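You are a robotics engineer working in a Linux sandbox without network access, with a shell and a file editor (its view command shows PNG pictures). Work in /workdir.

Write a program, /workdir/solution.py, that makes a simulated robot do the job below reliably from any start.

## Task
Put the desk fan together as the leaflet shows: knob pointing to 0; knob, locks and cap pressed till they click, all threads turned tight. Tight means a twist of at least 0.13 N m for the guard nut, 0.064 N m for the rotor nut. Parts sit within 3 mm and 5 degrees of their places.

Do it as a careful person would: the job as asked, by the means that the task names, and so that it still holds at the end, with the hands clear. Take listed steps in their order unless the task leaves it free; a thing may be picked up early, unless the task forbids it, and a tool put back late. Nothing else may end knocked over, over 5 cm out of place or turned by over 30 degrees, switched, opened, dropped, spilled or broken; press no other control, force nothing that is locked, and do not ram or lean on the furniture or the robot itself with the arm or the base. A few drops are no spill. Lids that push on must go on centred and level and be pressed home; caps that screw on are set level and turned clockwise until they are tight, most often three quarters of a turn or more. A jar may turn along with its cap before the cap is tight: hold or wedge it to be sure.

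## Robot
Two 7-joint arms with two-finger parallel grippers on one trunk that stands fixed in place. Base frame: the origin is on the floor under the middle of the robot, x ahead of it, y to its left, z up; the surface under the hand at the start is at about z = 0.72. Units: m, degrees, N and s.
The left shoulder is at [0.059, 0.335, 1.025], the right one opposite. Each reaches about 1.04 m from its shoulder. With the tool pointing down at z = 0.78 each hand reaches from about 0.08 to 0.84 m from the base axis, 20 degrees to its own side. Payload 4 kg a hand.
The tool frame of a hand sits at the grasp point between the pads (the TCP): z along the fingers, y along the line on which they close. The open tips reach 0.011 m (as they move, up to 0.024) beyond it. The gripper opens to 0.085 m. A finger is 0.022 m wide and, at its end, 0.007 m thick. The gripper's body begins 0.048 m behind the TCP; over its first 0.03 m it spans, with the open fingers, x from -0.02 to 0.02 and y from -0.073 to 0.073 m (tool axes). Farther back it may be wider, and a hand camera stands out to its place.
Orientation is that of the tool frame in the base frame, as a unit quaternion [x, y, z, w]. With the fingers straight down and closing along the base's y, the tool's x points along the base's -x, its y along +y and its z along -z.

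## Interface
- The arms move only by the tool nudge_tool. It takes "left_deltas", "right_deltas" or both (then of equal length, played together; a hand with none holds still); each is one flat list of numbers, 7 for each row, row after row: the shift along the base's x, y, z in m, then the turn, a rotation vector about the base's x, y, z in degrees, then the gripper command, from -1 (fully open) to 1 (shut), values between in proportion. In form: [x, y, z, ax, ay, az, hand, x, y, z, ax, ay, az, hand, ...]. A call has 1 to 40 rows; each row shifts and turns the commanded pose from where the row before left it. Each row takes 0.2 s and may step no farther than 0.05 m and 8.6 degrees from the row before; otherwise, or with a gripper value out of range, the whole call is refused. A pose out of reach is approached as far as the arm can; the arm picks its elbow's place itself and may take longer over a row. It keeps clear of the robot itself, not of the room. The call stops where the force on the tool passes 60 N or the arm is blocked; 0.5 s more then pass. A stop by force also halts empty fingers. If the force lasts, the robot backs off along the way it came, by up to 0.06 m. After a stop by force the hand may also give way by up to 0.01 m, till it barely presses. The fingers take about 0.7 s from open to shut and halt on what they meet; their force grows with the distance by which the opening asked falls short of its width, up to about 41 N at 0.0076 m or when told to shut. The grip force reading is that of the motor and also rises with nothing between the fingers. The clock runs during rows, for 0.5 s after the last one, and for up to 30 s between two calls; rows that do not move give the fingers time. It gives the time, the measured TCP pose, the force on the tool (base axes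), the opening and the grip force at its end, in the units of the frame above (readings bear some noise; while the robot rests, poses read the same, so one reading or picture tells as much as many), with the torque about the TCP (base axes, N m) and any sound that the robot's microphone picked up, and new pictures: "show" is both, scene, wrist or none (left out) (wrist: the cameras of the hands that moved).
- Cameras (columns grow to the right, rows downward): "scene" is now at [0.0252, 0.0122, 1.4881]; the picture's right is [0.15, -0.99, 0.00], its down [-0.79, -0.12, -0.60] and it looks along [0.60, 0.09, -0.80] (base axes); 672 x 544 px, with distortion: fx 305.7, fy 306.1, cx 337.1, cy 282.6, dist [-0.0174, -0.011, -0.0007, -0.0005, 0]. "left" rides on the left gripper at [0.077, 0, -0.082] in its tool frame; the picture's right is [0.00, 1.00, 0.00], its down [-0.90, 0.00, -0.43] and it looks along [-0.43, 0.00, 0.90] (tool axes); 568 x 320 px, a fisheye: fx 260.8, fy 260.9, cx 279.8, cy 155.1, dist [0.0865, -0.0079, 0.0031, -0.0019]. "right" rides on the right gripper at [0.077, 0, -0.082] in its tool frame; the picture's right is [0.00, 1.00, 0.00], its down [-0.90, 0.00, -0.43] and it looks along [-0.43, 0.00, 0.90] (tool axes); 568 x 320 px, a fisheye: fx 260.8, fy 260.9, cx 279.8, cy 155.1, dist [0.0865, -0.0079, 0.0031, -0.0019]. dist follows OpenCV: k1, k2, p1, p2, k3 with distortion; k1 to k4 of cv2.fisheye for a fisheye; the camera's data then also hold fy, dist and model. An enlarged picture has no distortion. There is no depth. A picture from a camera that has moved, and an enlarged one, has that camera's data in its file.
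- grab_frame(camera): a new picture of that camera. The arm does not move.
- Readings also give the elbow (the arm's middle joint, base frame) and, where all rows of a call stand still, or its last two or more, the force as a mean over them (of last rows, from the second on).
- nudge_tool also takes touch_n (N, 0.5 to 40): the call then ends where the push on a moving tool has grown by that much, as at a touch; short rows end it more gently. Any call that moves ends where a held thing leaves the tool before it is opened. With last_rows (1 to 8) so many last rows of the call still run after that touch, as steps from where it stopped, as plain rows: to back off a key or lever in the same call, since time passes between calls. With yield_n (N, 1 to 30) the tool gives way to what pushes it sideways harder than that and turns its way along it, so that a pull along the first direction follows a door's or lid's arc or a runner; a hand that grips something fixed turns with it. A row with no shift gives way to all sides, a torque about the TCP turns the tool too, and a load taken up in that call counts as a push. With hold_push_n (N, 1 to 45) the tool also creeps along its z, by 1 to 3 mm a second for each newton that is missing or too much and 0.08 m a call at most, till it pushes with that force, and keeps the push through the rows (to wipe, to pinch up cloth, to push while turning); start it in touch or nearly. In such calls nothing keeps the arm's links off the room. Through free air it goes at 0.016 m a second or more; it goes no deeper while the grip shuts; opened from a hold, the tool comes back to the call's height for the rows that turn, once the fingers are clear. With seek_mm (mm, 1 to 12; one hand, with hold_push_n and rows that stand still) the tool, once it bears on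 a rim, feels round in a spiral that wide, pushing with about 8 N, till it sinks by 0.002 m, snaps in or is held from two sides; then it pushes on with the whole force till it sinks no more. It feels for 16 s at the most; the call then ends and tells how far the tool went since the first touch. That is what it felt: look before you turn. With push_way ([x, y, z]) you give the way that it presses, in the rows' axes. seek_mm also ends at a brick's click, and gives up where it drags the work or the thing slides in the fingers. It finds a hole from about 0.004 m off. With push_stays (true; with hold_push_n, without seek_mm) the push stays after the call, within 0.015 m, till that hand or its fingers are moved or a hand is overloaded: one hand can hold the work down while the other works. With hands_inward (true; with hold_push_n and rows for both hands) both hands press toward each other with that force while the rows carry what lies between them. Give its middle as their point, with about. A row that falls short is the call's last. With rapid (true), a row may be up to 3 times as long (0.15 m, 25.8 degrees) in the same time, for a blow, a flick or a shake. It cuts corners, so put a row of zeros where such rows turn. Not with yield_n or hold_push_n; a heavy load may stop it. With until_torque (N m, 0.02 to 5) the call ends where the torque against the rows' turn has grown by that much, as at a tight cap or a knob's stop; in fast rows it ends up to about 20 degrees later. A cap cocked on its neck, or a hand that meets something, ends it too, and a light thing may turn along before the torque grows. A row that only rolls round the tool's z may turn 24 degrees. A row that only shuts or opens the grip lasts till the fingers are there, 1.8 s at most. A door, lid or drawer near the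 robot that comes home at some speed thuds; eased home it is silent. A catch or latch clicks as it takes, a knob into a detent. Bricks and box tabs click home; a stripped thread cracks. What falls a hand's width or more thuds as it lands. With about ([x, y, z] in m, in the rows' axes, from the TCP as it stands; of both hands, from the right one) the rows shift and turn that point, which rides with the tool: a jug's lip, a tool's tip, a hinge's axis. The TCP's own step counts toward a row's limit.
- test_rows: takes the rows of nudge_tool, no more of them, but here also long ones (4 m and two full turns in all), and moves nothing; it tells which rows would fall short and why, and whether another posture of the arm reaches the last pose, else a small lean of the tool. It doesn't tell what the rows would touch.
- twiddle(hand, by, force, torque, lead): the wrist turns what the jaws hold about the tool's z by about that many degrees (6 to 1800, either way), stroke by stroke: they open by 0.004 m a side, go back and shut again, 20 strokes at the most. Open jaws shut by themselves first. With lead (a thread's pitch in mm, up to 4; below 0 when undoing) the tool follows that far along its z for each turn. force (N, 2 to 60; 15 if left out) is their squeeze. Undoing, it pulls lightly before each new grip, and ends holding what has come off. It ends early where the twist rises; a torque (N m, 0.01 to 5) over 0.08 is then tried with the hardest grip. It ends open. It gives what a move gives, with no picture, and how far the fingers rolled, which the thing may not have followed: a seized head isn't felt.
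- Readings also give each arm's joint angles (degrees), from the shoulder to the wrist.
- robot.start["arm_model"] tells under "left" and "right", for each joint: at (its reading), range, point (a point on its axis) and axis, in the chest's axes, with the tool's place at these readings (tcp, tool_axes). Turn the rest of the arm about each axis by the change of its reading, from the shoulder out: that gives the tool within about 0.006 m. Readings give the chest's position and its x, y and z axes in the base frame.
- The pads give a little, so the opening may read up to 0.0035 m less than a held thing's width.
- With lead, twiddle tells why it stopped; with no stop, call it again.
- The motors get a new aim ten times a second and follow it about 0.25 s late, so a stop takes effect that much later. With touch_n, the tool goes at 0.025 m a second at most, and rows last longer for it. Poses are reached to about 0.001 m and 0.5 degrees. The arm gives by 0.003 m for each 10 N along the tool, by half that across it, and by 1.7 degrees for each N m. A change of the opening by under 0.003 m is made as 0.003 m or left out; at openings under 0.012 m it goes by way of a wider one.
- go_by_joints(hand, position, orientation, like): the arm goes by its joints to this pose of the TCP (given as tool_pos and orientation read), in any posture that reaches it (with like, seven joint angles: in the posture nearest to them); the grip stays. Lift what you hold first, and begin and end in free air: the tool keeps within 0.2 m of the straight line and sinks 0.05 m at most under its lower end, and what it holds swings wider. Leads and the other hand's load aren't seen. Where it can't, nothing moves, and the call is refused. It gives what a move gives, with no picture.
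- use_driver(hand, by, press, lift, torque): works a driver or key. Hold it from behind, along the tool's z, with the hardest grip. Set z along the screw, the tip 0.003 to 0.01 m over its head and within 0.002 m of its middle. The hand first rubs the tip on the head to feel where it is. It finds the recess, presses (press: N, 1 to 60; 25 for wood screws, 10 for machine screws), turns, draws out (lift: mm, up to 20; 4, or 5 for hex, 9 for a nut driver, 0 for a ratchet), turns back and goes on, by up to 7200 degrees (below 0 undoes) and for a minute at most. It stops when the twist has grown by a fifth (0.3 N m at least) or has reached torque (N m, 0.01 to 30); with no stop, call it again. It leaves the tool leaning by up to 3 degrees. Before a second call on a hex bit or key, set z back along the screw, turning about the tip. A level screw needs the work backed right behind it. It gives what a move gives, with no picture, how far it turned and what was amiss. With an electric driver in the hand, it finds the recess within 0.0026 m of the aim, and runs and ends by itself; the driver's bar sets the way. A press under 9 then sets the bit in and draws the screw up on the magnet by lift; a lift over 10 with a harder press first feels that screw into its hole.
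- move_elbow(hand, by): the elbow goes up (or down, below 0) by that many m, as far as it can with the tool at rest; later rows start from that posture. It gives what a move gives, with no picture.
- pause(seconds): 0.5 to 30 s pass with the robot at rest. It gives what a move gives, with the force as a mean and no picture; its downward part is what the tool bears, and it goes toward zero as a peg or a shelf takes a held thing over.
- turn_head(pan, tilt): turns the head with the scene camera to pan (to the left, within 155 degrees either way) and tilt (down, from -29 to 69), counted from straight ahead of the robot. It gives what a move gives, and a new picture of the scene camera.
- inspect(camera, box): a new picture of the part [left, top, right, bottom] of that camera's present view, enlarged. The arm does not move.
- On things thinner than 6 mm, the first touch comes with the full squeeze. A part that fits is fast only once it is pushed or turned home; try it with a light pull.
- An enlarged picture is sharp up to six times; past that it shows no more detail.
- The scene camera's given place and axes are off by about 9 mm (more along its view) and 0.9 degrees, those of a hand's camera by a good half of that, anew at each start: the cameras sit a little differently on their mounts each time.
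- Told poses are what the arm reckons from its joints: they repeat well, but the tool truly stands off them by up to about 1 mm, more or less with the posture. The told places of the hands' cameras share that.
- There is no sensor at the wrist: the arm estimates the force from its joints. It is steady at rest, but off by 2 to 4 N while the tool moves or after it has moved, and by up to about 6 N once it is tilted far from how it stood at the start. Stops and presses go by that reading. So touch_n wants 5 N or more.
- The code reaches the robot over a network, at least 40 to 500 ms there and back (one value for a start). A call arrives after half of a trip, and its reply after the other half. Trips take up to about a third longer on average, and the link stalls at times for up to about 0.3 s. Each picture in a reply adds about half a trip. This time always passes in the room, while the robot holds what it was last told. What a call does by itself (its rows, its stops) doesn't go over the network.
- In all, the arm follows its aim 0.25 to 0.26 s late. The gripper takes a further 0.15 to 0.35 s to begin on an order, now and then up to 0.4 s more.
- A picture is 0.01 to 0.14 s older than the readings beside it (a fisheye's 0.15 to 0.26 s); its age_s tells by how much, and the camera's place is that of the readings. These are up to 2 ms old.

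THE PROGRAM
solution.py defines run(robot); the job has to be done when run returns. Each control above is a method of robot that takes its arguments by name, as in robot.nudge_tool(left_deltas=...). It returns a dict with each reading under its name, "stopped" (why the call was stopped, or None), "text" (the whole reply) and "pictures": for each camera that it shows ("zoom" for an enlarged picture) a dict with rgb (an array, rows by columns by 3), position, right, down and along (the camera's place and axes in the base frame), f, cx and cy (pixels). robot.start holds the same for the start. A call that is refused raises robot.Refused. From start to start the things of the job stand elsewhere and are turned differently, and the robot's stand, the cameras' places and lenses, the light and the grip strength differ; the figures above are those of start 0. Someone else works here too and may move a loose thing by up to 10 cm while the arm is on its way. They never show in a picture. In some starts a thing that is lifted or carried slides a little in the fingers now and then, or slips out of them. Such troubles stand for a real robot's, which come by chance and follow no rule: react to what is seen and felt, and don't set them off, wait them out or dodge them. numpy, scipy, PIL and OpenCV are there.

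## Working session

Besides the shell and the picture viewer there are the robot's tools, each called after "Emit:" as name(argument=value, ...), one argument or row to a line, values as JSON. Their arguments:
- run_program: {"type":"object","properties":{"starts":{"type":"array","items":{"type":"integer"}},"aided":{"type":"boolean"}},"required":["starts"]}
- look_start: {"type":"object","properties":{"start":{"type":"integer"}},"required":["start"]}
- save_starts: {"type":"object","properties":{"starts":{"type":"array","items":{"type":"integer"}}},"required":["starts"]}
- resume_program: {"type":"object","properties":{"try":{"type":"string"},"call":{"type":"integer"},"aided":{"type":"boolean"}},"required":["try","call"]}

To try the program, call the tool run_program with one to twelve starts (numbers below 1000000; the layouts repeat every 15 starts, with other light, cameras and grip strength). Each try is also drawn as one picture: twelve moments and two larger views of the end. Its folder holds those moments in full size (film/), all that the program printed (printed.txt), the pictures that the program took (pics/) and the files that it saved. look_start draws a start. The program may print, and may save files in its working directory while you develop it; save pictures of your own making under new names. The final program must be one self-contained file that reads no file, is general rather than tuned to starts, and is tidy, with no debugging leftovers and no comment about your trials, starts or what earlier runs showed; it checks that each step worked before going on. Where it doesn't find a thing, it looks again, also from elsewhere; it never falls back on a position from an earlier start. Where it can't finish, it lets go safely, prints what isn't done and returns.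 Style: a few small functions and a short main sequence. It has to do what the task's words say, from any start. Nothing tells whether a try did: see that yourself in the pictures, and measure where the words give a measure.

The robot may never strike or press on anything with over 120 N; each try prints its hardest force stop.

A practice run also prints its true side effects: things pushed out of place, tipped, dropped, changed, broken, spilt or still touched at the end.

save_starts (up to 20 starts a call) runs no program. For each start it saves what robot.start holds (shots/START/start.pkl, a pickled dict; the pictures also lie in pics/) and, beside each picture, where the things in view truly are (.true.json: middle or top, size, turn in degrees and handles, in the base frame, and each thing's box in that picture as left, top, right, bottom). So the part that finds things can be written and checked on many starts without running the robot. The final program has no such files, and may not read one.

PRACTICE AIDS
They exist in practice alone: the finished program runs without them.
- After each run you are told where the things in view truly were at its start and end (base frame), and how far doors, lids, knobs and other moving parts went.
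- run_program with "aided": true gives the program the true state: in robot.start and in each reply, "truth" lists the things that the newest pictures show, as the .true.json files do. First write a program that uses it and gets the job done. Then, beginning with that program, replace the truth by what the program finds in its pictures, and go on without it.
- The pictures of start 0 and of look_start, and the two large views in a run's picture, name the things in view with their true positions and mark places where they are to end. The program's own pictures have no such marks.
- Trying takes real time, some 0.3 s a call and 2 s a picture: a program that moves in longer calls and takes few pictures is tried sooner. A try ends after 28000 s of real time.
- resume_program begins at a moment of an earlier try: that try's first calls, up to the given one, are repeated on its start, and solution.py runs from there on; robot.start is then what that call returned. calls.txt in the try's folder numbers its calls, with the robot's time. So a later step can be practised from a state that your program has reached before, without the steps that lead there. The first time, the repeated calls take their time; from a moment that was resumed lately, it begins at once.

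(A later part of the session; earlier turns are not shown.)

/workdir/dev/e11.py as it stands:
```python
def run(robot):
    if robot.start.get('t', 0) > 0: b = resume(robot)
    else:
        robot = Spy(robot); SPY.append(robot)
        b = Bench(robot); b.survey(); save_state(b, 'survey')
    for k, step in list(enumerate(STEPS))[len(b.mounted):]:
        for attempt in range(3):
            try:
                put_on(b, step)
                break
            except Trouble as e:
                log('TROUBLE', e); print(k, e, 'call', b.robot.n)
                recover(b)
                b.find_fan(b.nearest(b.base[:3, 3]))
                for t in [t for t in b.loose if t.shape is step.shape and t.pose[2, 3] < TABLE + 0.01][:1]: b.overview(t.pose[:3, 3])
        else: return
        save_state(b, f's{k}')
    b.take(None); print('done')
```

```bash
cd /workdir/dev; ls; wc -l p*.py harness.py e11.py; cat b.sh; cat p0_head.py p1_models.py
```

```text
b.sh
calL0.npy
calL1.npy
calR0.npy
calR1.npy
dbg.py
e1.py
e10.py
e11.py
e12.py
e2.py
e3.py
e4.py
e5.py
e6.py
e7.py
e8.py
e9.py
ed.py
harness.py
lay.py
ld.py
lg.sh
lib0.py
mk.sh
mont.py
off.py
p0_head.py
p1_models.py
p2_vision.py
p2b_search.py
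p3_arm.py
p4_calib.py
p5_bench.py
p6_handle.py
p7_main.py
sm.sh
   80 p0_head.py
  133 p1_models.py
  127 p2_vision.py
   62 p2b_search.py
  183 p3_arm.py
   44 p4_calib.py
  170 p5_bench.py
  230 p6_handle.py
   62 p7_main.py
  101 harness.py
   18 e11.py
 1210 total
#!/bin/bash
cd /workdir/dev; cat p[0-9]*.py harness.py "$@" > /workdir/solution.py; cd /tmp; python3 -m pyflakes /workdir/solution.py 2>/dev/null | head; python3 -c "exec(open('/workdir/solution.py').read())"
"""Puts the desk fan together, in the order of its leaflet.

Every part is known by the shape of its edges. The hand cameras, first calibrated on the fan's
base, find a part before it is gripped, measure it in the fingers and check it once it is placed.
Lengths are in metres and angles in degrees; the drawings of the parts are in millimetres.
"""
from collections import namedtuple
from functools import cache, partial
from itertools import product

import cv2
import numpy as np
from scipy.optimize import least_squares
from scipy.spatial.transform import Rotation

MM = 0.001
TABLE = 0.72
UP = np.array([0.0, 0.0, 1.0])
RNG = np.random.default_rng(0)


class Trouble(Exception):
    """An attempt that failed, and that may be repeated."""


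class Lost(Exception):
    """Something without which the job cannot go on."""


# ---------------------------------------------------------------- poses

def pose(at=(0, 0, 0), yaw=0.0):
    """The upright pose at a place, as a 4 x 4 matrix."""
    return twist([*at, 0, 0, np.radians(yaw)])


def twist(six):
    """The pose for a shift and a rotation vector."""
    out = np.eye(4)
    out[:3, :3], out[:3, 3] = Rotation.from_rotvec(six[3:]).as_matrix(), six[:3]
    return out


def moved(frame, points):
    return np.asarray(points) @ frame[:3, :3].T + frame[:3, 3]


def raised(frame, height):
    return pose(UP * height) @ frame


def inv(frame):
    return np.linalg.inv(frame)


def unit(vectors):
    return vectors / (np.linalg.norm(vectors, axis=-1, keepdims=True) + 1e-12)


def wrap(angle, period=360):
    return (angle + period / 2) % period - period / 2


def bearing(vector):
    return np.degrees(np.arctan2(vector[1], vector[0]))


def yaw_of(frame):
    return bearing(frame[:, 1]) - 90


def tilt_of(frame):
    return np.degrees(np.arccos(np.clip(frame[2, 2], -1, 1)))


def apart(a, b):
    """The level distance between two poses."""
    return np.linalg.norm(a[:2, 3] - b[:2, 3])




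# ---------------------------------------------------------------- drawings of the parts

BLUE, YELLOW, RED, INK = (-0.7, 0, 0.7), (0.7, 0, -0.7), (0.8, -0.4, -0.4), (1, 0, -0.3)


def edge(points, outward, z, fillet=0.0, facing=1, tone=(0, 0, 0)):
    """Rows of: a point on a level edge, the normals of its wall and face, rounding, colour."""
    rows = np.zeros((len(points), 13))
    rows[:, :2], rows[:, 2], rows[:, 3:5] = np.multiply(points, MM), z * MM, outward
    rows[:, 8], rows[:, 9], rows[:, 10:] = facing, fillet * MM, np.multiply(tone, facing)
    return rows


def spokes(count, start=0.0, span=360.0):
    angles = np.radians(start + span * (np.arange(count) + 0.5) / count)
    return np.c_[np.cos(angles), np.sin(angles)]


def circle(radius, z, count=48, hole=False, at=(0, 0), arc=(0, 360), **kind):
    out = spokes(count, *arc)
    return edge(out * radius + at, -out if hole else out, z, **kind)


def box(half_x, half_y, z, count=12, corner=1.0, hole=False, at=(0, 0), **kind):
    half, along = np.array([half_x, half_y]), np.linspace(-1, 1, count)[:, None]
    out = np.repeat(spokes(4, -45).round(), count, axis=0)
    points = out * half + np.tile(along, (4, 1)) * abs(out[:, ::-1]) * (half - corner)
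    return edge(points + at, -out if hole else out, z, **kind)


def outline(corners, z, parts=1, **kind):
    """The edge of a polygon whose corners go clockwise round its matter."""
    corners = np.c_[corners, z * np.ones(len(corners))]
    sides = np.roll(corners, -1, axis=0) - corners
    points = np.vstack([corners + sides * (part + 0.5) / parts for part in range(parts)])
    outward = np.tile(unit(sides[:, :2])[:, ::-1] * [-1, 1], (parts, 1))
    return edge(points[:, :2], outward, points[:, 2], **kind)


def fluted(radius, depth, lobes, z, phase, **kind):
    angles = 2 * np.pi * np.arange(8 * lobes) / (8 * lobes)
    reach = radius - depth * (1 - np.cos(lobes * (angles - np.radians(phase)))) / 2
    return outline((np.c_[np.cos(angles), np.sin(angles)] * reach[:, None])[::-1], z, **kind)


def dots(points, z):
    return np.c_[points, np.full(len(points), z)] * MM


class Shape:
    """A thing's edges, its colours, the drums that hide them, and the turn after which it repeats."""

    def __init__(self, name, edges, marks=(), drums=((0, 0, 0),), period=0, wires=()):
        self.name, self.edges, self.marks = name, np.vstack(edges), marks
        self.drums, self.period = drums, period
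        self.radius = np.linalg.norm(self.edges[:, :2], axis=1).max()
        self.height = self.edges[:, 2].max()
        self.middle = (self.edges[:, :3].min(0) + self.edges[:, :3].max(0)) / 2
        self.size = np.linalg.norm(self.edges[:, :3] - self.middle, axis=1).max()
        self.hull = np.vstack([self.edges[:, :3]] + [dots(spokes(8 + int(radius)) * radius, z)
                                                     for radius, *ends in (*drums, *wires) for z in ends])


CORNERS = spokes(4) * 107
STEM = (0, -122)
FIGURES = [
    [-8, 231, -21, 238, -30, 252, -34, 269, -34, 297, -30, 312, -20, 326, -9, 330, 8, 330, 19, 324,
     29, 311, 33, 292, 32, 267, 28, 249, 21, 238, 8, 232],
    [-2, 248, 8, 252, 12, 270, 11, 302, 8, 309, 2, 314, -9, 309, -13, 294, -12, 258, -9, 252],
    [208, 96, 208, 112, 229, 113, 229, 173, 208, 162, 207, 176, 231, 194, 252, 194, 252, 113,
     272, 112, 272, 96],
    [216, -129, 216, -110, 256, -70, 261, -58, 252, -46, 242, -49, 235, -59, 216, -56, 224, -38,
     240, -30, 259, -30, 271, -34, 282, -50, 281, -69, 274, -80, 243, -112, 284, -114, 284, -129]]
BLADE = np.array([
    (23.8, -7.6, 7.5), (23.2, 7.4, 16.9), (31.4, 14.2, 18.1), (41.6, 26, 19.1), (53.9, 43.1, 19.9),
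    (61, 44.7, 18.7), (70.6, 41.3, 16.7), (78.9, 22, 12.7), (81.4, 8.7, 10), (81.7, -6.5, 7),
    (73.6, -17.3, 4.9), (66, -21.4, 4), (58.6, -20.9, 4), (47.4, -17.6, 4.4)])

DIGITS = Shape("digits", [outline(np.reshape(figure, (-1, 2)) / 10 + STEM, 28.2, 2, tone=INK)
                          for figure in FIGURES], drums=[(41, 28, 100)], period=360)
SHAFT = Shape("shaft", [circle(11.5, 115, 32), circle(7, 122.3, 24), box(3.7, 3.7, 147.2, 5, 1),
                        circle(2.4, 156, 12)], drums=[(7, 115, 122), (4, 122, 147), (2.8, 147, 156)])
MOTOR = Shape("motor", [circle(40.9, 100, 64, fillet=2.2), box(15.8, 15.8, 104.4, 10, 2),
                        SHAFT.edges[::2]], drums=[(41, 28, 100), (12, 100, 114), *SHAFT.drums])
BASE = Shape(
    "base", [box(74.8, 109.8, 28, 24, 32, at=(0, -40), fillet=4, tone=BLUE),
             box(74.8, 109.8, 0, 24, 32, at=(0, -40), fillet=3, facing=-1, tone=BLUE),
             MOTOR.edges, DIGITS.edges[::2]],
    [("blue", dots(spokes(12) * (62, 90) + (0, -40), 28)), ("pale", dots(spokes(8) * 30, 100))],
    MOTOR.drums, 360)
TRAY = Shape("tray", [box(119.5, 194.5, 12, 81, 12), box(117, 192, 12, 80, 12, hole=True)],
             period=180)
REAR_GUARD = Shape(
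    "rear guard", [circle(97, 44, 96), circle(92, 44, 96, hole=True), circle(97, 32, facing=-1),
                   circle(35.8, 4.6), box(16.2, 16.2, 4.6, 12, 2, hole=True),
                   *[circle(8.9, 43.5, 16, at=at, arc=(bearing(at) - 90, 180)) for at in CORNERS],
                   *[circle(1.8, 58, 6, at=at) for at in CORNERS]],
    [("pale", dots(spokes(12) * 94.5, 44))], period=90, wires=[(92, 20), (85, 9), (72, 4), (54, 3)])
FRONT_GUARD = Shape(
    "front guard", [circle(96.8, 9.2, 96, tone=BLUE, fillet=0.01),
                    circle(96.8, 0, 96, tone=BLUE, facing=-1),
                    circle(25.9, 42.2, fillet=1.5), circle(12, 49, 32),
                    *[circle(3.1, 5.2, 10, at=at, hole=True) for at in CORNERS],
                    *[circle(9.3, 5.2, 20, at=at, arc=(bearing(at) - 110, 220), tone=BLUE, fillet=0.01)
                      for at in CORNERS]],
    [("pale", dots(spokes(6) * 16, 42))], [(26, 28, 42), (13, 42, 48.5)], 90,
    [(92, 15), (85, 24), (70, 29), (55, 30), (40, 30)])
ROTOR = Shape(
    "rotor", [circle(20.9, 26.2, 64, fillet=1), box(4.2, 4.2, 26.2, 8, hole=True),
              *[outline(moved(pose(yaw=yaw), BLADE)[:, :2], BLADE[:, 2], 3, tone=BLUE)
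                for yaw in range(0, 360, 90)]],
    [("blue", dots(np.r_[spokes(4) * 14, spokes(4, -35) * 55], 15))], [(21, 0, 25)], 90)
GUARD_NUT = Shape(
    "guard nut", [fluted(23.4, 2.3, 12, 14, 15), circle(13.35, 14, hole=True),
                  circle(23.9, 1.3, facing=-1, tone=BLUE)],
    [("blue", dots(spokes(8) * 17.5, 14))], period=30)
ROTOR_NUT = Shape("rotor nut", [fluted(13.1, 1.8, 8, 15.6, 22.5), circle(14, 0.5, facing=-1)],
                  [("pale", dots(spokes(8) * 7, 16))], period=45)
KNOB = Shape(
    "knob", [fluted(14, 0.6, 18, 16, 10, fillet=1.5)[::2], circle(14.1, 0, facing=-1),
             box(1.2, 4.95, 16.5, 10, 0.4, at=(0, 6.9), tone=RED)],
    [("red", dots([(0, 4), (0, 7), (0, 10)], 16.5)), ("pale", dots(spokes(5, 135, 270) * 8, 16))],
    period=360)
LOCK = Shape("lock", [circle(7.4, 14.6, 32), circle(7.8, 14, 24, fillet=0.01, tone=YELLOW),
                      circle(7.8, 0, facing=-1, tone=YELLOW)], [("yellow", dots(spokes(4) * 4, 15))])
CAP = Shape("cap", [circle(20.1, 12.8, 32), circle(20.6, 12, 24, fillet=0.01, tone=BLUE),
                    circle(20.6, 0, facing=-1, tone=BLUE)],
            [("blue", dots(np.r_[spokes(4) * 15, spokes(4) * 5], 13))])
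PIN = Shape("pin", [circle(1.8, 8.8, 16), circle(9.3, 0, 32, arc=(-65, 220), tone=BLUE, fillet=0.01),
                    circle(96.8, 4, 24, at=-CORNERS[0], arc=(22, 46), tone=BLUE, fillet=0.01)],
            drums=[(3, 0, 8)])
```

```bash
cd /workdir/dev; cat p2_vision.py p2b_search.py
```

```text
# ---------------------------------------------------------------- seeing

class View:
    """An undistorted picture with the pose of its camera, corrected for the way it is mounted."""

    def __init__(self, picture, mount=np.zeros(6), blocked=None):
        self.told = camera_pose(picture)
        self.camera = self.told @ twist(mount)
        self.focal, self.centre = picture["f"], np.array([picture["cx"], picture["cy"]])
        self.rgb, self.blocked = picture["rgb"], blocked
        self.light = cv2.GaussianBlur(self.rgb.astype(np.float32), (0, 0), 0.8) + 25
        self.paints = paints(self)

    def project(self, points):
        local = moved(inv(self.camera), points)
        return local[..., :2] / np.maximum(local[..., 2:], MM) * self.focal + self.centre

    def shows(self, points):
        pixels = self.project(points)
        inside = ((pixels > 3) & (pixels < np.array(self.light.shape[1::-1]) - 4)).all(axis=-1)
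        return inside & ~self.blocked(points) if self.blocked else inside


def camera_pose(picture):
    out = pose(picture["position"])
    axes = np.array([picture["right"], picture["down"], picture["along"]]).T
    out[:3, :3] = Rotation.from_matrix(axes).as_matrix()
    return out


def sample(image, pixels):
    return cv2.remap(image, pixels.astype(np.float32), None, cv2.INTER_LINEAR,
                     borderMode=cv2.BORDER_REPLICATE)


def hidden(points, eye, drums):
    """Which points lie behind one of the upright drums (radius, bottom, top)."""
    out = np.zeros(len(points), bool)
    ray = eye - points
    nearest = -(points[:, :2] * ray[:, :2]).sum(1) / ((ray[:, :2] ** 2).sum(1) + 1e-12)
    for radius, bottom, top in np.multiply(drums, MM):
        ends = (np.array([[bottom], [top]]) - points[:, 2]) / (ray[:, 2] + 1e-12)
        first, last = np.maximum(ends.min(0), 0), ends.max(0)
        closest = points[:, :2] + ray[:, :2] * np.clip(nearest, first, last)[:, None]
        out |= (last > first) & (np.linalg.norm(closest, axis=1) < radius - 0.5 * MM)
    return out


def visible_edges(view, shape, where, anywhere=False):
    """The edge points of a shape that the view should show, their directions and colours."""
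    eye = moved(inv(where), view.camera[:3, 3])
    points, wall, face, fillet, tones = np.split(shape.edges, [3, 6, 9, 10], axis=1)
    along, ray = np.cross(wall, face), eye - points
    sides = ((ray * wall).sum(1) > 0).astype(int) + ((ray * face).sum(1) > 0)
    bulge = unit(np.cross(along, ray))
    bulge *= np.sign((bulge * (wall + face)).sum(1, keepdims=True))
    keep = ((sides == 1) | (sides == 2) & (fillet[:, 0] == 0)) & ~hidden(points, eye, shape.drums)
    points = moved(where, points + fillet * (bulge - wall - face))
    keep &= anywhere or view.shows(points)
    return points[keep], along[keep] @ where[:3, :3].T, tones[keep]


def across_edges(view, points, along):
    """The directions across edges, in space and in the picture, and the pixels in a metre there."""
    normals = unit(np.cross(points - view.camera[:3, 3], along))
    ahead, across = (view.project(points + way * MM) - view.project(points)
                     for way in (along, normals))
    square = unit(ahead)[:, ::-1] * [1, -1]
    scale = (across * square).sum(1) / MM
    return normals, square * np.sign(scale)[:, None], abs(scale)


def edge_candidates(view, shape, where, span, count=6):
    """The visible edge points, their normals, and the picture's edges near: offsets, strengths."""
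    points, along, tones = visible_edges(view, shape, where)
    normals, square, scale = across_edges(view, points, along)
    if not len(points):
        return points, normals, np.zeros((0, count)), np.zeros((0, count))
    half = int(min(span * scale.max(), 200)) + 5
    grid = view.project(points)[:, None] + np.arange(-half, half + 1)[:, None] * square[:, None]
    ahead = square[:, None, ::-1] * [1, -1]
    profile = np.mean([sample(view.light, grid + s * ahead) for s in range(-2, 3)], axis=0)
    change = (profile[:, 2:] - profile[:, :-2]) / 2 / cv2.blur(profile, (13, 1))[:, 1:-1]
    tint = (cv2.blur(change, (7, 1)) * tones[:, None]).sum(2)
    fitting = np.where(tones.any(1)[:, None], np.clip(tint / 0.012, 0, 1), 1)
    slope = np.linalg.norm(change, axis=2)
    before, middle, after = slope[:, :-2], slope[:, 1:-1], slope[:, 2:]
    peaks = np.where((middle > before) & (middle >= after), middle * fitting[:, 1:-1], 0)
    fine = np.clip((before - after) / (2 * (before - 2 * middle + after) - 1e-9), -0.5, 0.5)
    best = np.argsort(-peaks, axis=1)[:, :count]
    offsets = (best - half + 2 + np.take_along_axis(fine, best, 1)) / scale[:, None]
    peaks = np.take_along_axis(peaks, best, 1) ** 2
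    return points, normals, offsets, peaks / (peaks + 0.025 ** 2)


Fit = namedtuple("Fit", "pose score")


def fit(views, shape, guess, spread, about=None, starts=120):
    """The pose near a guess at which a shape's edges lie best on those of some pictures.

    spread: how far off the guess may be, in mm and degrees along the axes of the frame `about`.
    """
    about = guess if about is None else about
    spread = np.r_[np.multiply(spread[:3], MM), np.radians(spread[3:])]
    grain = max(np.linalg.norm(guess[:3, 3] - views[0].camera[:3, 3]) / views[0].focal, 0.25 * MM)
    state, where = np.zeros(6), guess
    for share, count in ((1, starts), (0.25, starts // 4), (0, 1)):
        span = share * np.linalg.norm(spread * [1, 1, 0.7, *[shape.radius / 2] * 3]) * 0.7 + 2 * grain
        seen = [edge_candidates(view, shape, where, 3 * span) for view in views]
        points, normals, offsets, strengths = map(np.concatenate, zip(*seen))
        if len(points) < 10:
            return Fit(guess, 0.0)
        jacobian = np.c_[normals @ about[:3, :3],
                         np.cross(points - about[:3, 3], normals) @ about[:3, :3]] * spread
        steps = RNG.normal(size=(count, 6)) * share * (np.arange(count) > 0)[:, None]
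        for slack in np.r_[np.geomspace(span / 2, grain, 7), grain, grain]:
            misses = offsets - (steps @ jacobian.T)[..., None]
            votes = strengths / (1 + (misses / slack / 1.5) ** 2) ** 2
            weight, miss = votes.max(2), np.take_along_axis(misses, votes.argmax(2)[..., None], 2)
            pull = (weight[..., None] * jacobian).swapaxes(1, 2) / (3 * slack) ** 2
            steps += np.linalg.solve(pull @ jacobian + np.eye(6),
                                     pull @ miss - (state + steps)[..., None])[..., 0]
        best = np.argmax(weight.mean(1) - 0.004 * ((state + steps) ** 2).sum(1))
        state = state + steps[best]
        where = about @ twist(state * spread) @ inv(about) @ guess
    return Fit(where, weight.mean())


def paints(view):
    """Maps of how blue, yellow, red or pale each pixel is, from 0 to 1."""
    red, green, blue = cv2.split(view.light)
    more = lambda a, b, least: np.clip(((a - b) / (a + b) - least) / 0.07, 0, 1)
    maps = {"blue": more(blue, red, 0.07), "yellow": more(green, blue, 0.09)}
    maps["red"] = more(red, green, 0.08) * (1 - maps["yellow"])
    maps["pale"] = (1 - np.max(list(maps.values()), axis=0)) * np.clip((green - 90) / 40, 0, 1)
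    return maps


def colour_match(view, shape, where):
    match = 1.0
    for paint, marks in shape.marks:
        points = moved(where, marks)
        shown = view.shows(points) & ~hidden(marks, moved(inv(where), view.camera[:3, 3]),
                                             shape.drums)
        if shown.any():
            match *= sample(view.paints[paint], view.project(points[shown])[None]).mean()
    return match


def search(view, shape, middle, reach, count=5, doubt=1, turns=None):
    """The likeliest poses of a shape that stands within reach of a point, fitted, best first."""
    step = max(shape.radius / 20, 1.2 * MM)
    size = 2 * int(reach / step) + 1
    corners = np.float32([(0, 0), (1, 0), (1, 1), (0, 1)]) * (size - 1)
    shift = lambda cells: np.c_[(np.array(cells) - size // 2) * step, np.zeros(len(cells))]
    blot = np.ones((int(step * view.focal / np.linalg.norm(middle - view.camera[:3, 3])) + 1,) * 2)
    slopes = [cv2.Sobel(np.log(view.light), -1, *order, scale=1 / 8) for order in ((1, 0), (0, 1))]

    @cache
    def response(tone, sector):
        x, y = np.cos(sector * np.pi / 8), np.sin(sector * np.pi / 8)
        across, along = x * slopes[0] + y * slopes[1], x * slopes[1] - y * slopes[0]
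        power = np.maximum(across @ np.float32(tone), 0) ** 2 if any(tone) else (across ** 2).sum(2)
        return cv2.dilate(power / (power + 4 * (along ** 2).sum(2) + 0.02 ** 2), blot)

    def swept(image, point):
        warp = cv2.getPerspectiveTransform(corners, np.float32(view.project(point + shift(corners))))
        return cv2.warpPerspective(image, warp, (size, size), flags=cv2.WARP_INVERSE_MAP)

    best, yaws = np.zeros((size, size)), np.zeros((size, size))
    for yaw in turns or range(0, shape.period or 1, 6 if shape.radius > 0.03 else 10):
        where = pose(middle, yaw)
        points, along, tones = (part[::len(shape.edges) // 70 + 1]
                                for part in visible_edges(view, shape, where, anywhere=True))
        sectors = np.round(bearing(across_edges(view, points, along)[1].T) / 22.5) % 16
        score = sum(swept(response(tuple(tone), sector), point)
                    for point, tone, sector in zip(points, tones, sectors)) / len(points)
        for paint, marks in shape.marks:
            score *= sum(swept(view.paints[paint], mark) for mark in moved(where, marks)) / len(marks)
        yaws[score > best], best = yaw, np.maximum(best, score)
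    peaks = best * (best == cv2.dilate(best, np.ones((9, 9))))
    finds = []
    for row, column in zip(*np.unravel_index(np.argsort(-peaks, axis=None)[:count], peaks.shape)):
        if peaks[row, column] > 0.4 * peaks.max():
            guess = pose(middle + shift([(column, row)])[0], yaws[row, column])
            find = fit([view], shape, guess, (step / MM, step / MM, doubt, 0, 0, 4), starts=40)
            finds.append(Fit(find.pose, find.score * colour_match(view, shape, find.pose)))
    return sorted(finds, key=lambda find: -find.score)
```

```bash
cd /workdir/dev; cat p3_arm.py p4_calib.py
```

```text
# ---------------------------------------------------------------- the arms

OPEN = 0.085
HIGH = TABLE + 0.25


def tool_pose(at, heading, lean=0.0):
    """Fingers down, the camera's side towards a heading, the fingers leaning towards that side."""
    out = pose(at)
    out[:3, :3] = Rotation.from_euler("ZXY", [heading, 180, lean], degrees=True).as_matrix()
    return out


def heading_of(tool):
    return bearing(tool[:, 1]) + 90


def tip_reach(width):
    """How far the fingertips stand beyond the grasp point at an opening."""
    return np.sqrt(0.05715 ** 2 - (width / 2 - 0.0053) ** 2) - 0.0324


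def hand_boxes(width):
    """The lower and upper corners of boxes round the fingers, the body and the camera."""
    gap, tip = width / 2 / MM, tip_reach(width) / MM
    finger = np.array([[(-11, gap, tip - 18), (11, gap + 8, tip)],
                       [(-13, gap, tip - 42), (13, gap + 17, tip - 18)],
                       [(-20, gap - 5, -78), (20, gap + 32, tip - 42)]])
    other = finger.copy()
    other[:, :, 1] = -finger[:, ::-1, 1]
    rest = [[(-20, -40, -78), (20, 40, -48)], [(-45, -45, -310), (45, 45, -78)],
            [(40, -48, -125), (105, 48, -75)]]
    return np.concatenate([finger, other, rest]) * MM


def behind_hand(tool, width, points, eye):
    """Which points the fingers or the gripper's body hide from an eye."""
    eye, points = moved(inv(tool), eye), moved(inv(tool), points)
    ends = (hand_boxes(width)[:7, :, None] - eye) / (points - eye + 1e-12)
    enter, leave = ends.min(1).max(-1), ends.max(1).min(-1)
    return ((enter < leave) & (enter < 1) & (leave > 0)).any(0)


Load = namedtuple("Load", "shape hold width")


class Arm:
    """One arm with its gripper and camera."""

    def __init__(self, robot, side):
        self.robot, self.side, self.sign = robot, side, 1 if side == "left" else -1
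        self.shoulder = np.array([0.059, 0.335 * self.sign, 1.025])
        self.clicks, self.load = 0, None
        self.note(robot.start)
        self.lens = robot.start["pictures"][side]
        self.eye = inv(self.tool) @ camera_pose(self.lens)
        self.mount, self.opening = np.zeros(6), OPEN

    def note(self, reply):
        read = lambda name: reply[f"{self.side}_{name}"]
        self.reply, self.width, self.force = reply, read("grip_width"), np.array(read("force"))
        self.tool = pose(read("tool_pos"))
        self.tool[:3, :3] = Rotation.from_quat(read("orientation")).as_matrix()
        self.clicks += any("snap" in line for line in reply["text"].splitlines() if "heard" in line)
        if self.load and self.width < self.load.width - 0.004:
            self.load = None
            raise Trouble("the part slipped out of the fingers")
        return reply

    def roll(self, tool):
        """How far a pose is turned from facing away from the shoulder."""
        return wrap(heading_of(tool) - bearing(tool[:3, 3] - self.shoulder))

    def strain(self, tool):
        """0 for an easy pose, 1 near the end of the arm's reach or of a joint's range."""
        wrist = moved(tool, (0, 0, -0.31)) - self.shoulder
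        stretch = np.linalg.norm(wrist)
        bend = np.degrees(np.arccos(wrist @ tool[:3, 2] / stretch)) - np.interp(
            stretch, (0.3, 0.5, 0.68, 0.735), (86, 56, 26, 0))
        return max(0, (stretch - 0.66) / 0.06, (0.38 - stretch) / 0.08, (bend - 85) / 22,
                   (abs(self.roll(tool)) - 60) / 90)

    def play(self, rows, **options):
        command = 1 - 2 * np.clip(self.opening, 0, OPEN) / OPEN
        for first in range(0, len(rows), 40):
            flat = [float(value) for row in rows[first:first + 40] for value in (*row, command)]
            if self.note(self.robot.nudge_tool(**{f"{self.side}_deltas": flat}, **options))["stopped"]:
                break
        return self.reply["stopped"]

    def path(self, start, goal, step):
        """Poses along the straight way between two, turning the way that the wrist allows."""
        shift = goal[:3, 3] - start[:3, 3]
        turn = self.roll(goal) - self.roll(start) + wrap(
            bearing(goal[:3, 3] - self.shoulder) - bearing(start[:3, 3] - self.shoulder))
        swing = Rotation.from_matrix((inv(start) @ pose(yaw=-turn) @ goal)[:3, :3]).as_rotvec()
        angle = abs(turn) + np.degrees(np.linalg.norm(swing))
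        count = int(max(np.linalg.norm(shift) / step, angle / 8)) + 1
        return [pose(start[:3, 3] + share * shift, share * turn) @ pose(-start[:3, 3]) @ start
                @ twist([0, 0, 0, *share * swing]) for share in np.linspace(0, 1, count + 1)]

    def move(self, goal, step=0.035, **options):
        """Goes straight to a pose, by steps of that length. Tells why it stopped, if it did."""
        path = self.path(self.tool, goal, step)
        rows = [[*(b - a)[:3, 3], *Rotation.from_matrix((b @ inv(a))[:3, :3]).as_rotvec(degrees=True)]
                for a, b in zip(path, path[1:])]
        return self.play(rows + [[0] * 6], **options)

    def settle(self, goal, step=0.035):
        """Goes to a pose through free air, and takes out what is left of the error."""
        self.move(goal, step)
        if np.linalg.norm((goal - self.tool)[:3, 3]) > 0.7 * MM:
            self.move(goal)

    def travel(self, goal, height=HIGH, step=0.035):
        """Rises, crosses over to a pose and comes down on it."""
        if self.tool[2, 3] < height - 0.005:
            self.move(raised(self.tool, height - self.tool[2, 3]), step)
        if goal[2, 3] < height - 0.005:
            self.move(raised(goal, height - goal[2, 3]), step)
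        self.move(goal, step)

    def park(self):
        """Goes aside, and there puts the elbow back where it is of most use."""
        aside = tool_pose((0.38, 0.5 * self.sign, HIGH + 0.07), 30 * self.sign)
        if apart(self.tool, aside) > 0.02:
            self.travel(aside)
            self.note(self.robot.go_by_joints(
                hand=self.side, position=aside[:3, 3].tolist(), like=[-10, 10, -25, 100, 5, 70, 0],
                orientation=Rotation.from_matrix(aside[:3, :3]).as_quat().tolist()))

    def grip(self, opening):
        self.opening = opening
        self.play([[0] * 6])

    def aimed(self, point, distance, heading, lean):
        """The pose in which the camera looks at a point from a distance."""
        tool = tool_pose((0, 0, 0), heading, lean)
        return pose(point - moved(tool @ self.eye, (0, 0, distance))) @ tool

    def over(self, point, tool):
        """A pose, shifted on its level so that the camera is right above a point."""
        return pose([*(point - (tool @ self.eye)[:3, 3])[:2], 0]) @ tool

    def watch(self, point, distance, leans=(25, 15, 5)):
        """Brings the camera to look at a point, the easiest way."""
        self.opening = OPEN
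        goal = min((self.aimed(point, distance, bearing(point - self.shoulder), lean)
                    for lean in leans), key=self.strain)
        self.travel(raised(goal, max(HIGH - goal[2, 3], 0)))

    def unseen(self, tool, width, load, points):
        """Which points are hidden from the camera by the hand and its load, or out of its view."""
        camera = tool @ self.eye
        local = moved(inv(camera), points)
        out = behind_hand(tool, width, points, camera[:3, 3])
        if load:
            part, drum = load.hold @ inv(tool), (load.shape.radius / MM, 0, load.shape.height / MM)
            out |= hidden(moved(part, points), moved(part, camera[:3, 3]), [drum])
        return out | (abs(local[:, 1]) > 0.62 * np.hypot(local[:, 0], local[:, 2]))

    def look(self, shape, where, held=False):
        return self.view(moved(where, shape.middle), shape.size + 0.015, held)

    def view(self, point, radius, held=False):
        """An enlarged picture of the surroundings of a point, or of the part that is held."""
        lens, local = self.lens, moved(inv(self.tool @ self.eye @ twist(self.mount)), point)
        angle = np.arctan2(np.linalg.norm(local[:2]), local[2])
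        bent = angle * np.polyval([*lens["dist"][::-1], 1], angle ** 2)
        middle = lens["f"] * bent * unit(local[:2]) + (lens["cx"], lens["cy"])
        half = np.clip(lens["f"] * np.arctan(radius / np.linalg.norm(local)), 35, 190)
        return View(zoom(self.robot, self.side, middle, half, lens), self.mount,
                    partial(self.unseen, self.tool, self.width, None if held else self.load))


def zoom(robot, camera, middle, half, lens):
    size = np.array(lens["rgb"].shape[1::-1])
    middle = np.clip(middle, (half, 10), size - (half, 10))
    reach = np.array([half, min(half / 2, middle[1], size[1] - middle[1])])
    frame = np.clip([middle - reach, middle + reach], 0, size)
    return robot.inspect(camera=camera, box=frame.ravel().tolist())["pictures"]["zoom"]


# ---------------------------------------------------------------- calibration

SPOT = pose((0.012, -0.11, 0.028))


def solve_mount(sightings, base):
    """The camera's mount and the base's pose that best explain where its digits were seen."""
    def misses(values):
        where = base @ SPOT @ twist([*values[6:8], 0, 0, 0, values[8]])
        errors = [inv(where) @ told @ twist(values[:6]) @ seen for told, seen in sightings]
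        return np.r_[values[:6] / np.repeat([0.006, 0.01], 3),
                     np.ravel([[*error[:3, 3] / (0.4 * MM), yaw_of(error) / 0.15] for error in errors])]

    values = least_squares(misses, np.zeros(9), x_scale=MM).x
    return values[:6], base @ SPOT @ twist([*values[6:8], 0, 0, 0, values[8]]) @ inv(SPOT)


def calibrate(arm, base):
    """Finds how a hand's camera is mounted, from the digits on the base seen from many sides."""
    sightings = []
    for roll, lean, distance, aside in (
            (0, 25, 0.34, 0), (-45, 25, 0.27, 0.09), (-80, 5, 0.27, -0.09), (-135, 0, 0.28, 0),
            (0, 5, 0.27, -0.1), (0, 30, 0.27, 0.1), (0, 20, 0.27, -0.1), (135, 0, 0.28, 0),
            (80, 5, 0.27, 0.09), (45, 25, 0.27, -0.09)):
        spot = (base @ SPOT)[:3, 3]
        goal = arm.aimed(spot, distance, bearing(spot - arm.shoulder) + roll, lean) @ pose((0, aside, 0))
        goal = raised(goal, max(TABLE + 0.19 - goal[2, 3], 0))
        eye = (inv(base) @ goal @ arm.eye)[:3, 3]
        if arm.strain(goal) > 1 or hidden(DIGITS.edges[:, :3], eye, BASE.drums).mean() > 0.3:
            continue
        arm.move(goal)
        view = arm.view(spot, 0.075 if sightings else 0.14)
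        rough = (fit([view], BASE, base, (6, 6, 6, 0.5, 0.5, 1.5), base @ SPOT) if sightings
                 else search(view, BASE, base[:3, 3], 0.07, doubt=6, turns=[yaw_of(base)])[0])
        seen = fit([view], DIGITS, rough.pose, (1, 1, 3, 0.5, 0.5, 1), rough.pose @ SPOT)
        if seen.score > 0.5:
            sightings.append((view.told, inv(view.camera) @ seen.pose @ SPOT))
            arm.mount, base = solve_mount(sightings, base)
    if len(sightings) < 3:
        raise Trouble(f"the {arm.side} camera does not see the base")
    log('mount', arm.side, len(sightings), arm.mount * 1000, pstr(base), np.round([(inv(base @ SPOT) @ t @ twist(arm.mount) @ s)[:3, 3] * 1000 for t, s in sightings], 1).tolist())  #DBG
    return base
```

```bash
cd /workdir/dev; cat p5_bench.py
```

```text
# ---------------------------------------------------------------- the bench

PARTS = (REAR_GUARD, FRONT_GUARD, ROTOR, GUARD_NUT, CAP, KNOB, ROTOR_NUT, LOCK, LOCK, LOCK, LOCK)
SURE = 0.5
AREAS = [np.array([0.6, y, TABLE]) for y in (0.02, 0.36, -0.32)]


class Thing:
    def __init__(self, shape, where):
        self.shape, self.pose = shape, where


def gap_to_boxes(frame, boxes, points):
    local = moved(inv(frame), points)[:, None]
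    return np.maximum(boxes[:, 0] - local, local - boxes[:, 1]).max(2).min(initial=1)


class Bench:
    """What is known of the table: the fan so far, the trays and the loose parts."""

    def __init__(self, robot):
        self.robot, self.arms = robot, [Arm(robot, "left"), Arm(robot, "right")]
        self.base, self.trays, self.loose, self.mounted = None, [], [], []
        self.scene_mount = np.zeros(6)

    def take(self, arm):
        """Gives an arm the room: the other goes aside."""
        for other in self.arms:
            if other is not arm:
                other.park()
        return arm

    def nearest(self, point):
        return min(self.arms, key=lambda arm: np.linalg.norm(point - arm.shoulder))

    def scene_views(self):
        self.take(None)
        lens = self.robot.turn_head(pan=0, tilt=50)["pictures"]["scene"]
        whole = View(lens, self.scene_mount)
        return [View(zoom(self.robot, "scene", whole.project(area), 0.27 * lens["f"]
                          / np.linalg.norm(area - lens["position"]), lens), self.scene_mount)
                for area in AREAS]

    def floor(self, point):
        """The height of what lies under a point: the table, or the floor of a tray."""
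        inside = [(abs(moved(inv(tray), point))[:2] < (0.118, 0.193)).all() for tray in self.trays]
        return TABLE + 0.004 * any(inside)

    def obstacles(self, skip=None):
        things = [(TRAY, tray) for tray in self.trays] + [(BASE, self.base)]
        things += [(shape, self.base @ seat) for shape, seat in self.mounted]
        things += [(thing.shape, thing.pose) for thing in self.loose if thing is not skip]
        return np.vstack([moved(where, shape.hull) for shape, where in things])

    def room(self, tool, width, points):
        """The hand's least distance from some points, the table and what stands behind the trays."""
        boxes = hand_boxes(width)
        corners = moved(tool, np.array([list(product(*box.T)) for box in boxes]))
        height = corners[..., 2] - TABLE
        back = max(moved(tray, TRAY.hull)[:, 0].max() for tray in self.trays) + 0.025
        behind = (back + 0.2 * height - corners[..., 0])[height < 0.28].min(initial=1)
        near = points[(np.linalg.norm(points - tool[:3, 3], axis=1) < 0.22)
                      & (points[:, 2] > corners[..., 2].min() - 0.02)]
        return min(gap_to_boxes(tool, boxes, near), behind, height[6:].min() - 0.015)

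    def headroom(self, tool, width, points):
        """The least room that the hand has on its way up from a pose."""
        return min(self.room(raised(tool, height), width, points)
                   for height in (0, 0.012, 0.03, 0.06, 0.09, 0.12))

    def free(self, find, shape):
        """Whether a find is clear of the fan and of the parts that are known."""
        inside = (abs(moved(inv(self.base), find.pose[:3, 3])[:2] - (0, -0.04)) < (0.08, 0.115)).all()
        return not inside and all(
            apart(find.pose, thing.pose) > max(shape.radius, 0.75 * thing.shape.radius) + 0.005
            for thing in self.loose)

    def sight(self, view, shape, point, reach):
        """Where a picture shows a loose part of some shape near a point, the surest first."""
        point = np.r_[point[:2], TABLE + 0.003]
        finds = []
        for find in search(view, shape, point, reach, 8):
            eye, at = view.camera[:3, 3], find.pose[:3, 3]
            drop = (at - eye) * (self.floor(at) - at[2]) / (at - eye)[2]
            find = fit([view], shape, pose(drop) @ find.pose, (1, 1, 0.7, 0, 0, 1), starts=20)
            finds.append(Fit(find.pose, find.score * colour_match(view, shape, find.pose)))
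        return sorted((find for find in finds if self.free(find, shape)), key=lambda find: -find.score)

    def find_fan(self, arm):
        """Looks at the fan from above: it may have been pushed or turned."""
        guards = [(shape, seat) for shape, seat in self.mounted if shape.radius > 0.1]
        shape, seat = guards[-1] if guards else (BASE, pose())
        where = self.base @ seat
        self.take(arm).watch(moved(where, shape.middle), 0.3)
        seen = fit([arm.look(shape, where)], shape, where, (3, 3, 0.5, 0, 0, 2))
        if seen.score < SURE:
            seen = search(arm.view(where[:3, 3], 0.25), shape, where[:3, 3], 0.12,
                          turns=[yaw_of(where) + turn for turn in range(-42, 43, 6)])[0]
        if seen.score < SURE:
            raise Lost("the fan is nowhere to be seen")
        base = seen.pose @ inv(seat)
        self.base = pose([*base[:2, 3], TABLE], yaw_of(base))

    def missing(self):
        parts = list(PARTS)
        for shape in [shape for shape, _ in self.mounted] + [thing.shape for thing in self.loose]:
            parts.remove(shape)
        return parts

    def overview(self, point, reach=0.13):
        """Looks at the table round a point with a hand's camera, and notes the parts there."""
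        point = np.r_[point[:2], TABLE]
        arm = self.take(self.nearest(point))
        arm.watch(point, 0.37)
        view = arm.view(point, 0.25)
        for index, tray in enumerate(self.trays):
            if apart(tray, pose(point)) < 0.15:
                seen = fit([view], TRAY, tray, (6, 6, 0.3, 0, 0, 1))
                self.trays[index] = seen.pose if seen.score > 0.4 else tray
        self.loose = [thing for thing in self.loose
                      if abs(thing.pose[:2, 3] - point[:2]).max() > reach - 0.02]
        finds = cache(lambda shape: self.sight(view, shape, point, reach))
        for shape in self.missing():
            log('overview', shape.name, *[(np.round(f.pose[:3, 3] * 1000).tolist(), round(float(f.score), 2)) for f in finds(shape) if self.free(f, shape) and f.score > 0.3][:3])  #DBG
            self.loose += [Thing(shape, find.pose) for find in finds(shape)
                           if find.score > SURE and self.free(find, shape)][:1]

    def locate(self, shape):
        """A loose part of some shape. If none is known, the head and then the hands look for one."""
        def places():
            finds = [find for view, area in zip(self.scene_views(), AREAS)
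                     for find in self.sight(view, shape, area, 0.26)]
            yield from (find.pose[:3, 3] for find in sorted(finds, key=lambda f: -f.score)[:2])
            yield from product((0.5, 0.7), (0.45, 0.25, 0.05, -0.15, -0.35))

        search_order = places()
        while shape not in [thing.shape for thing in self.loose]:
            place = next(search_order, None)
            if place is None:
                raise Lost(f"the {shape.name} is nowhere to be seen")
            self.overview(place)
        return next(thing for thing in self.loose if thing.shape is shape)

    def survey(self):
        """Finds the base, calibrates all cameras on it, and finds the trays and the parts."""
        views = self.scene_views()

        def best(shape):
            return max(((find, view) for view, area in zip(views, AREAS)
                        for find in search(view, shape, area, 0.26, doubt=10)),
                       key=lambda pair: pair[0].score)

        found, view = best(BASE)
        self.base = pose([*found.pose[:2, 3], TABLE], yaw_of(found.pose))
        for arm in self.arms:
            self.base = calibrate(self.take(arm), self.base)
        self.scene_mount[:3] = (self.base - found.pose)[:3, 3] @ view.told[:3, :3]
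        for view in views:
            view.camera = view.told @ twist(self.scene_mount)
        for guard in (FRONT_GUARD, REAR_GUARD):
            found, view = best(guard)
            tray = search(view, TRAY, np.r_[found.pose[:2, 3], TABLE], 0.11, doubt=3)[0]
            log('tray', guard.name, pstr(found.pose), found.score, pstr(tray.pose), tray.score)  #DBG
            self.trays.append(pose([*tray.pose[:2, 3], TABLE], yaw_of(tray.pose)))
            near = np.sign(moved(inv(tray.pose), found.pose[:3, 3])[1])
            for end in (0.1 * near, -0.1 * near):
                self.overview(moved(self.trays[-1], (0, end, 0)))
        log('trays', *map(pstr, self.trays), 'scene', self.scene_mount * 1000, 'missing', [s.name for s in self.missing()])  #DBG
```

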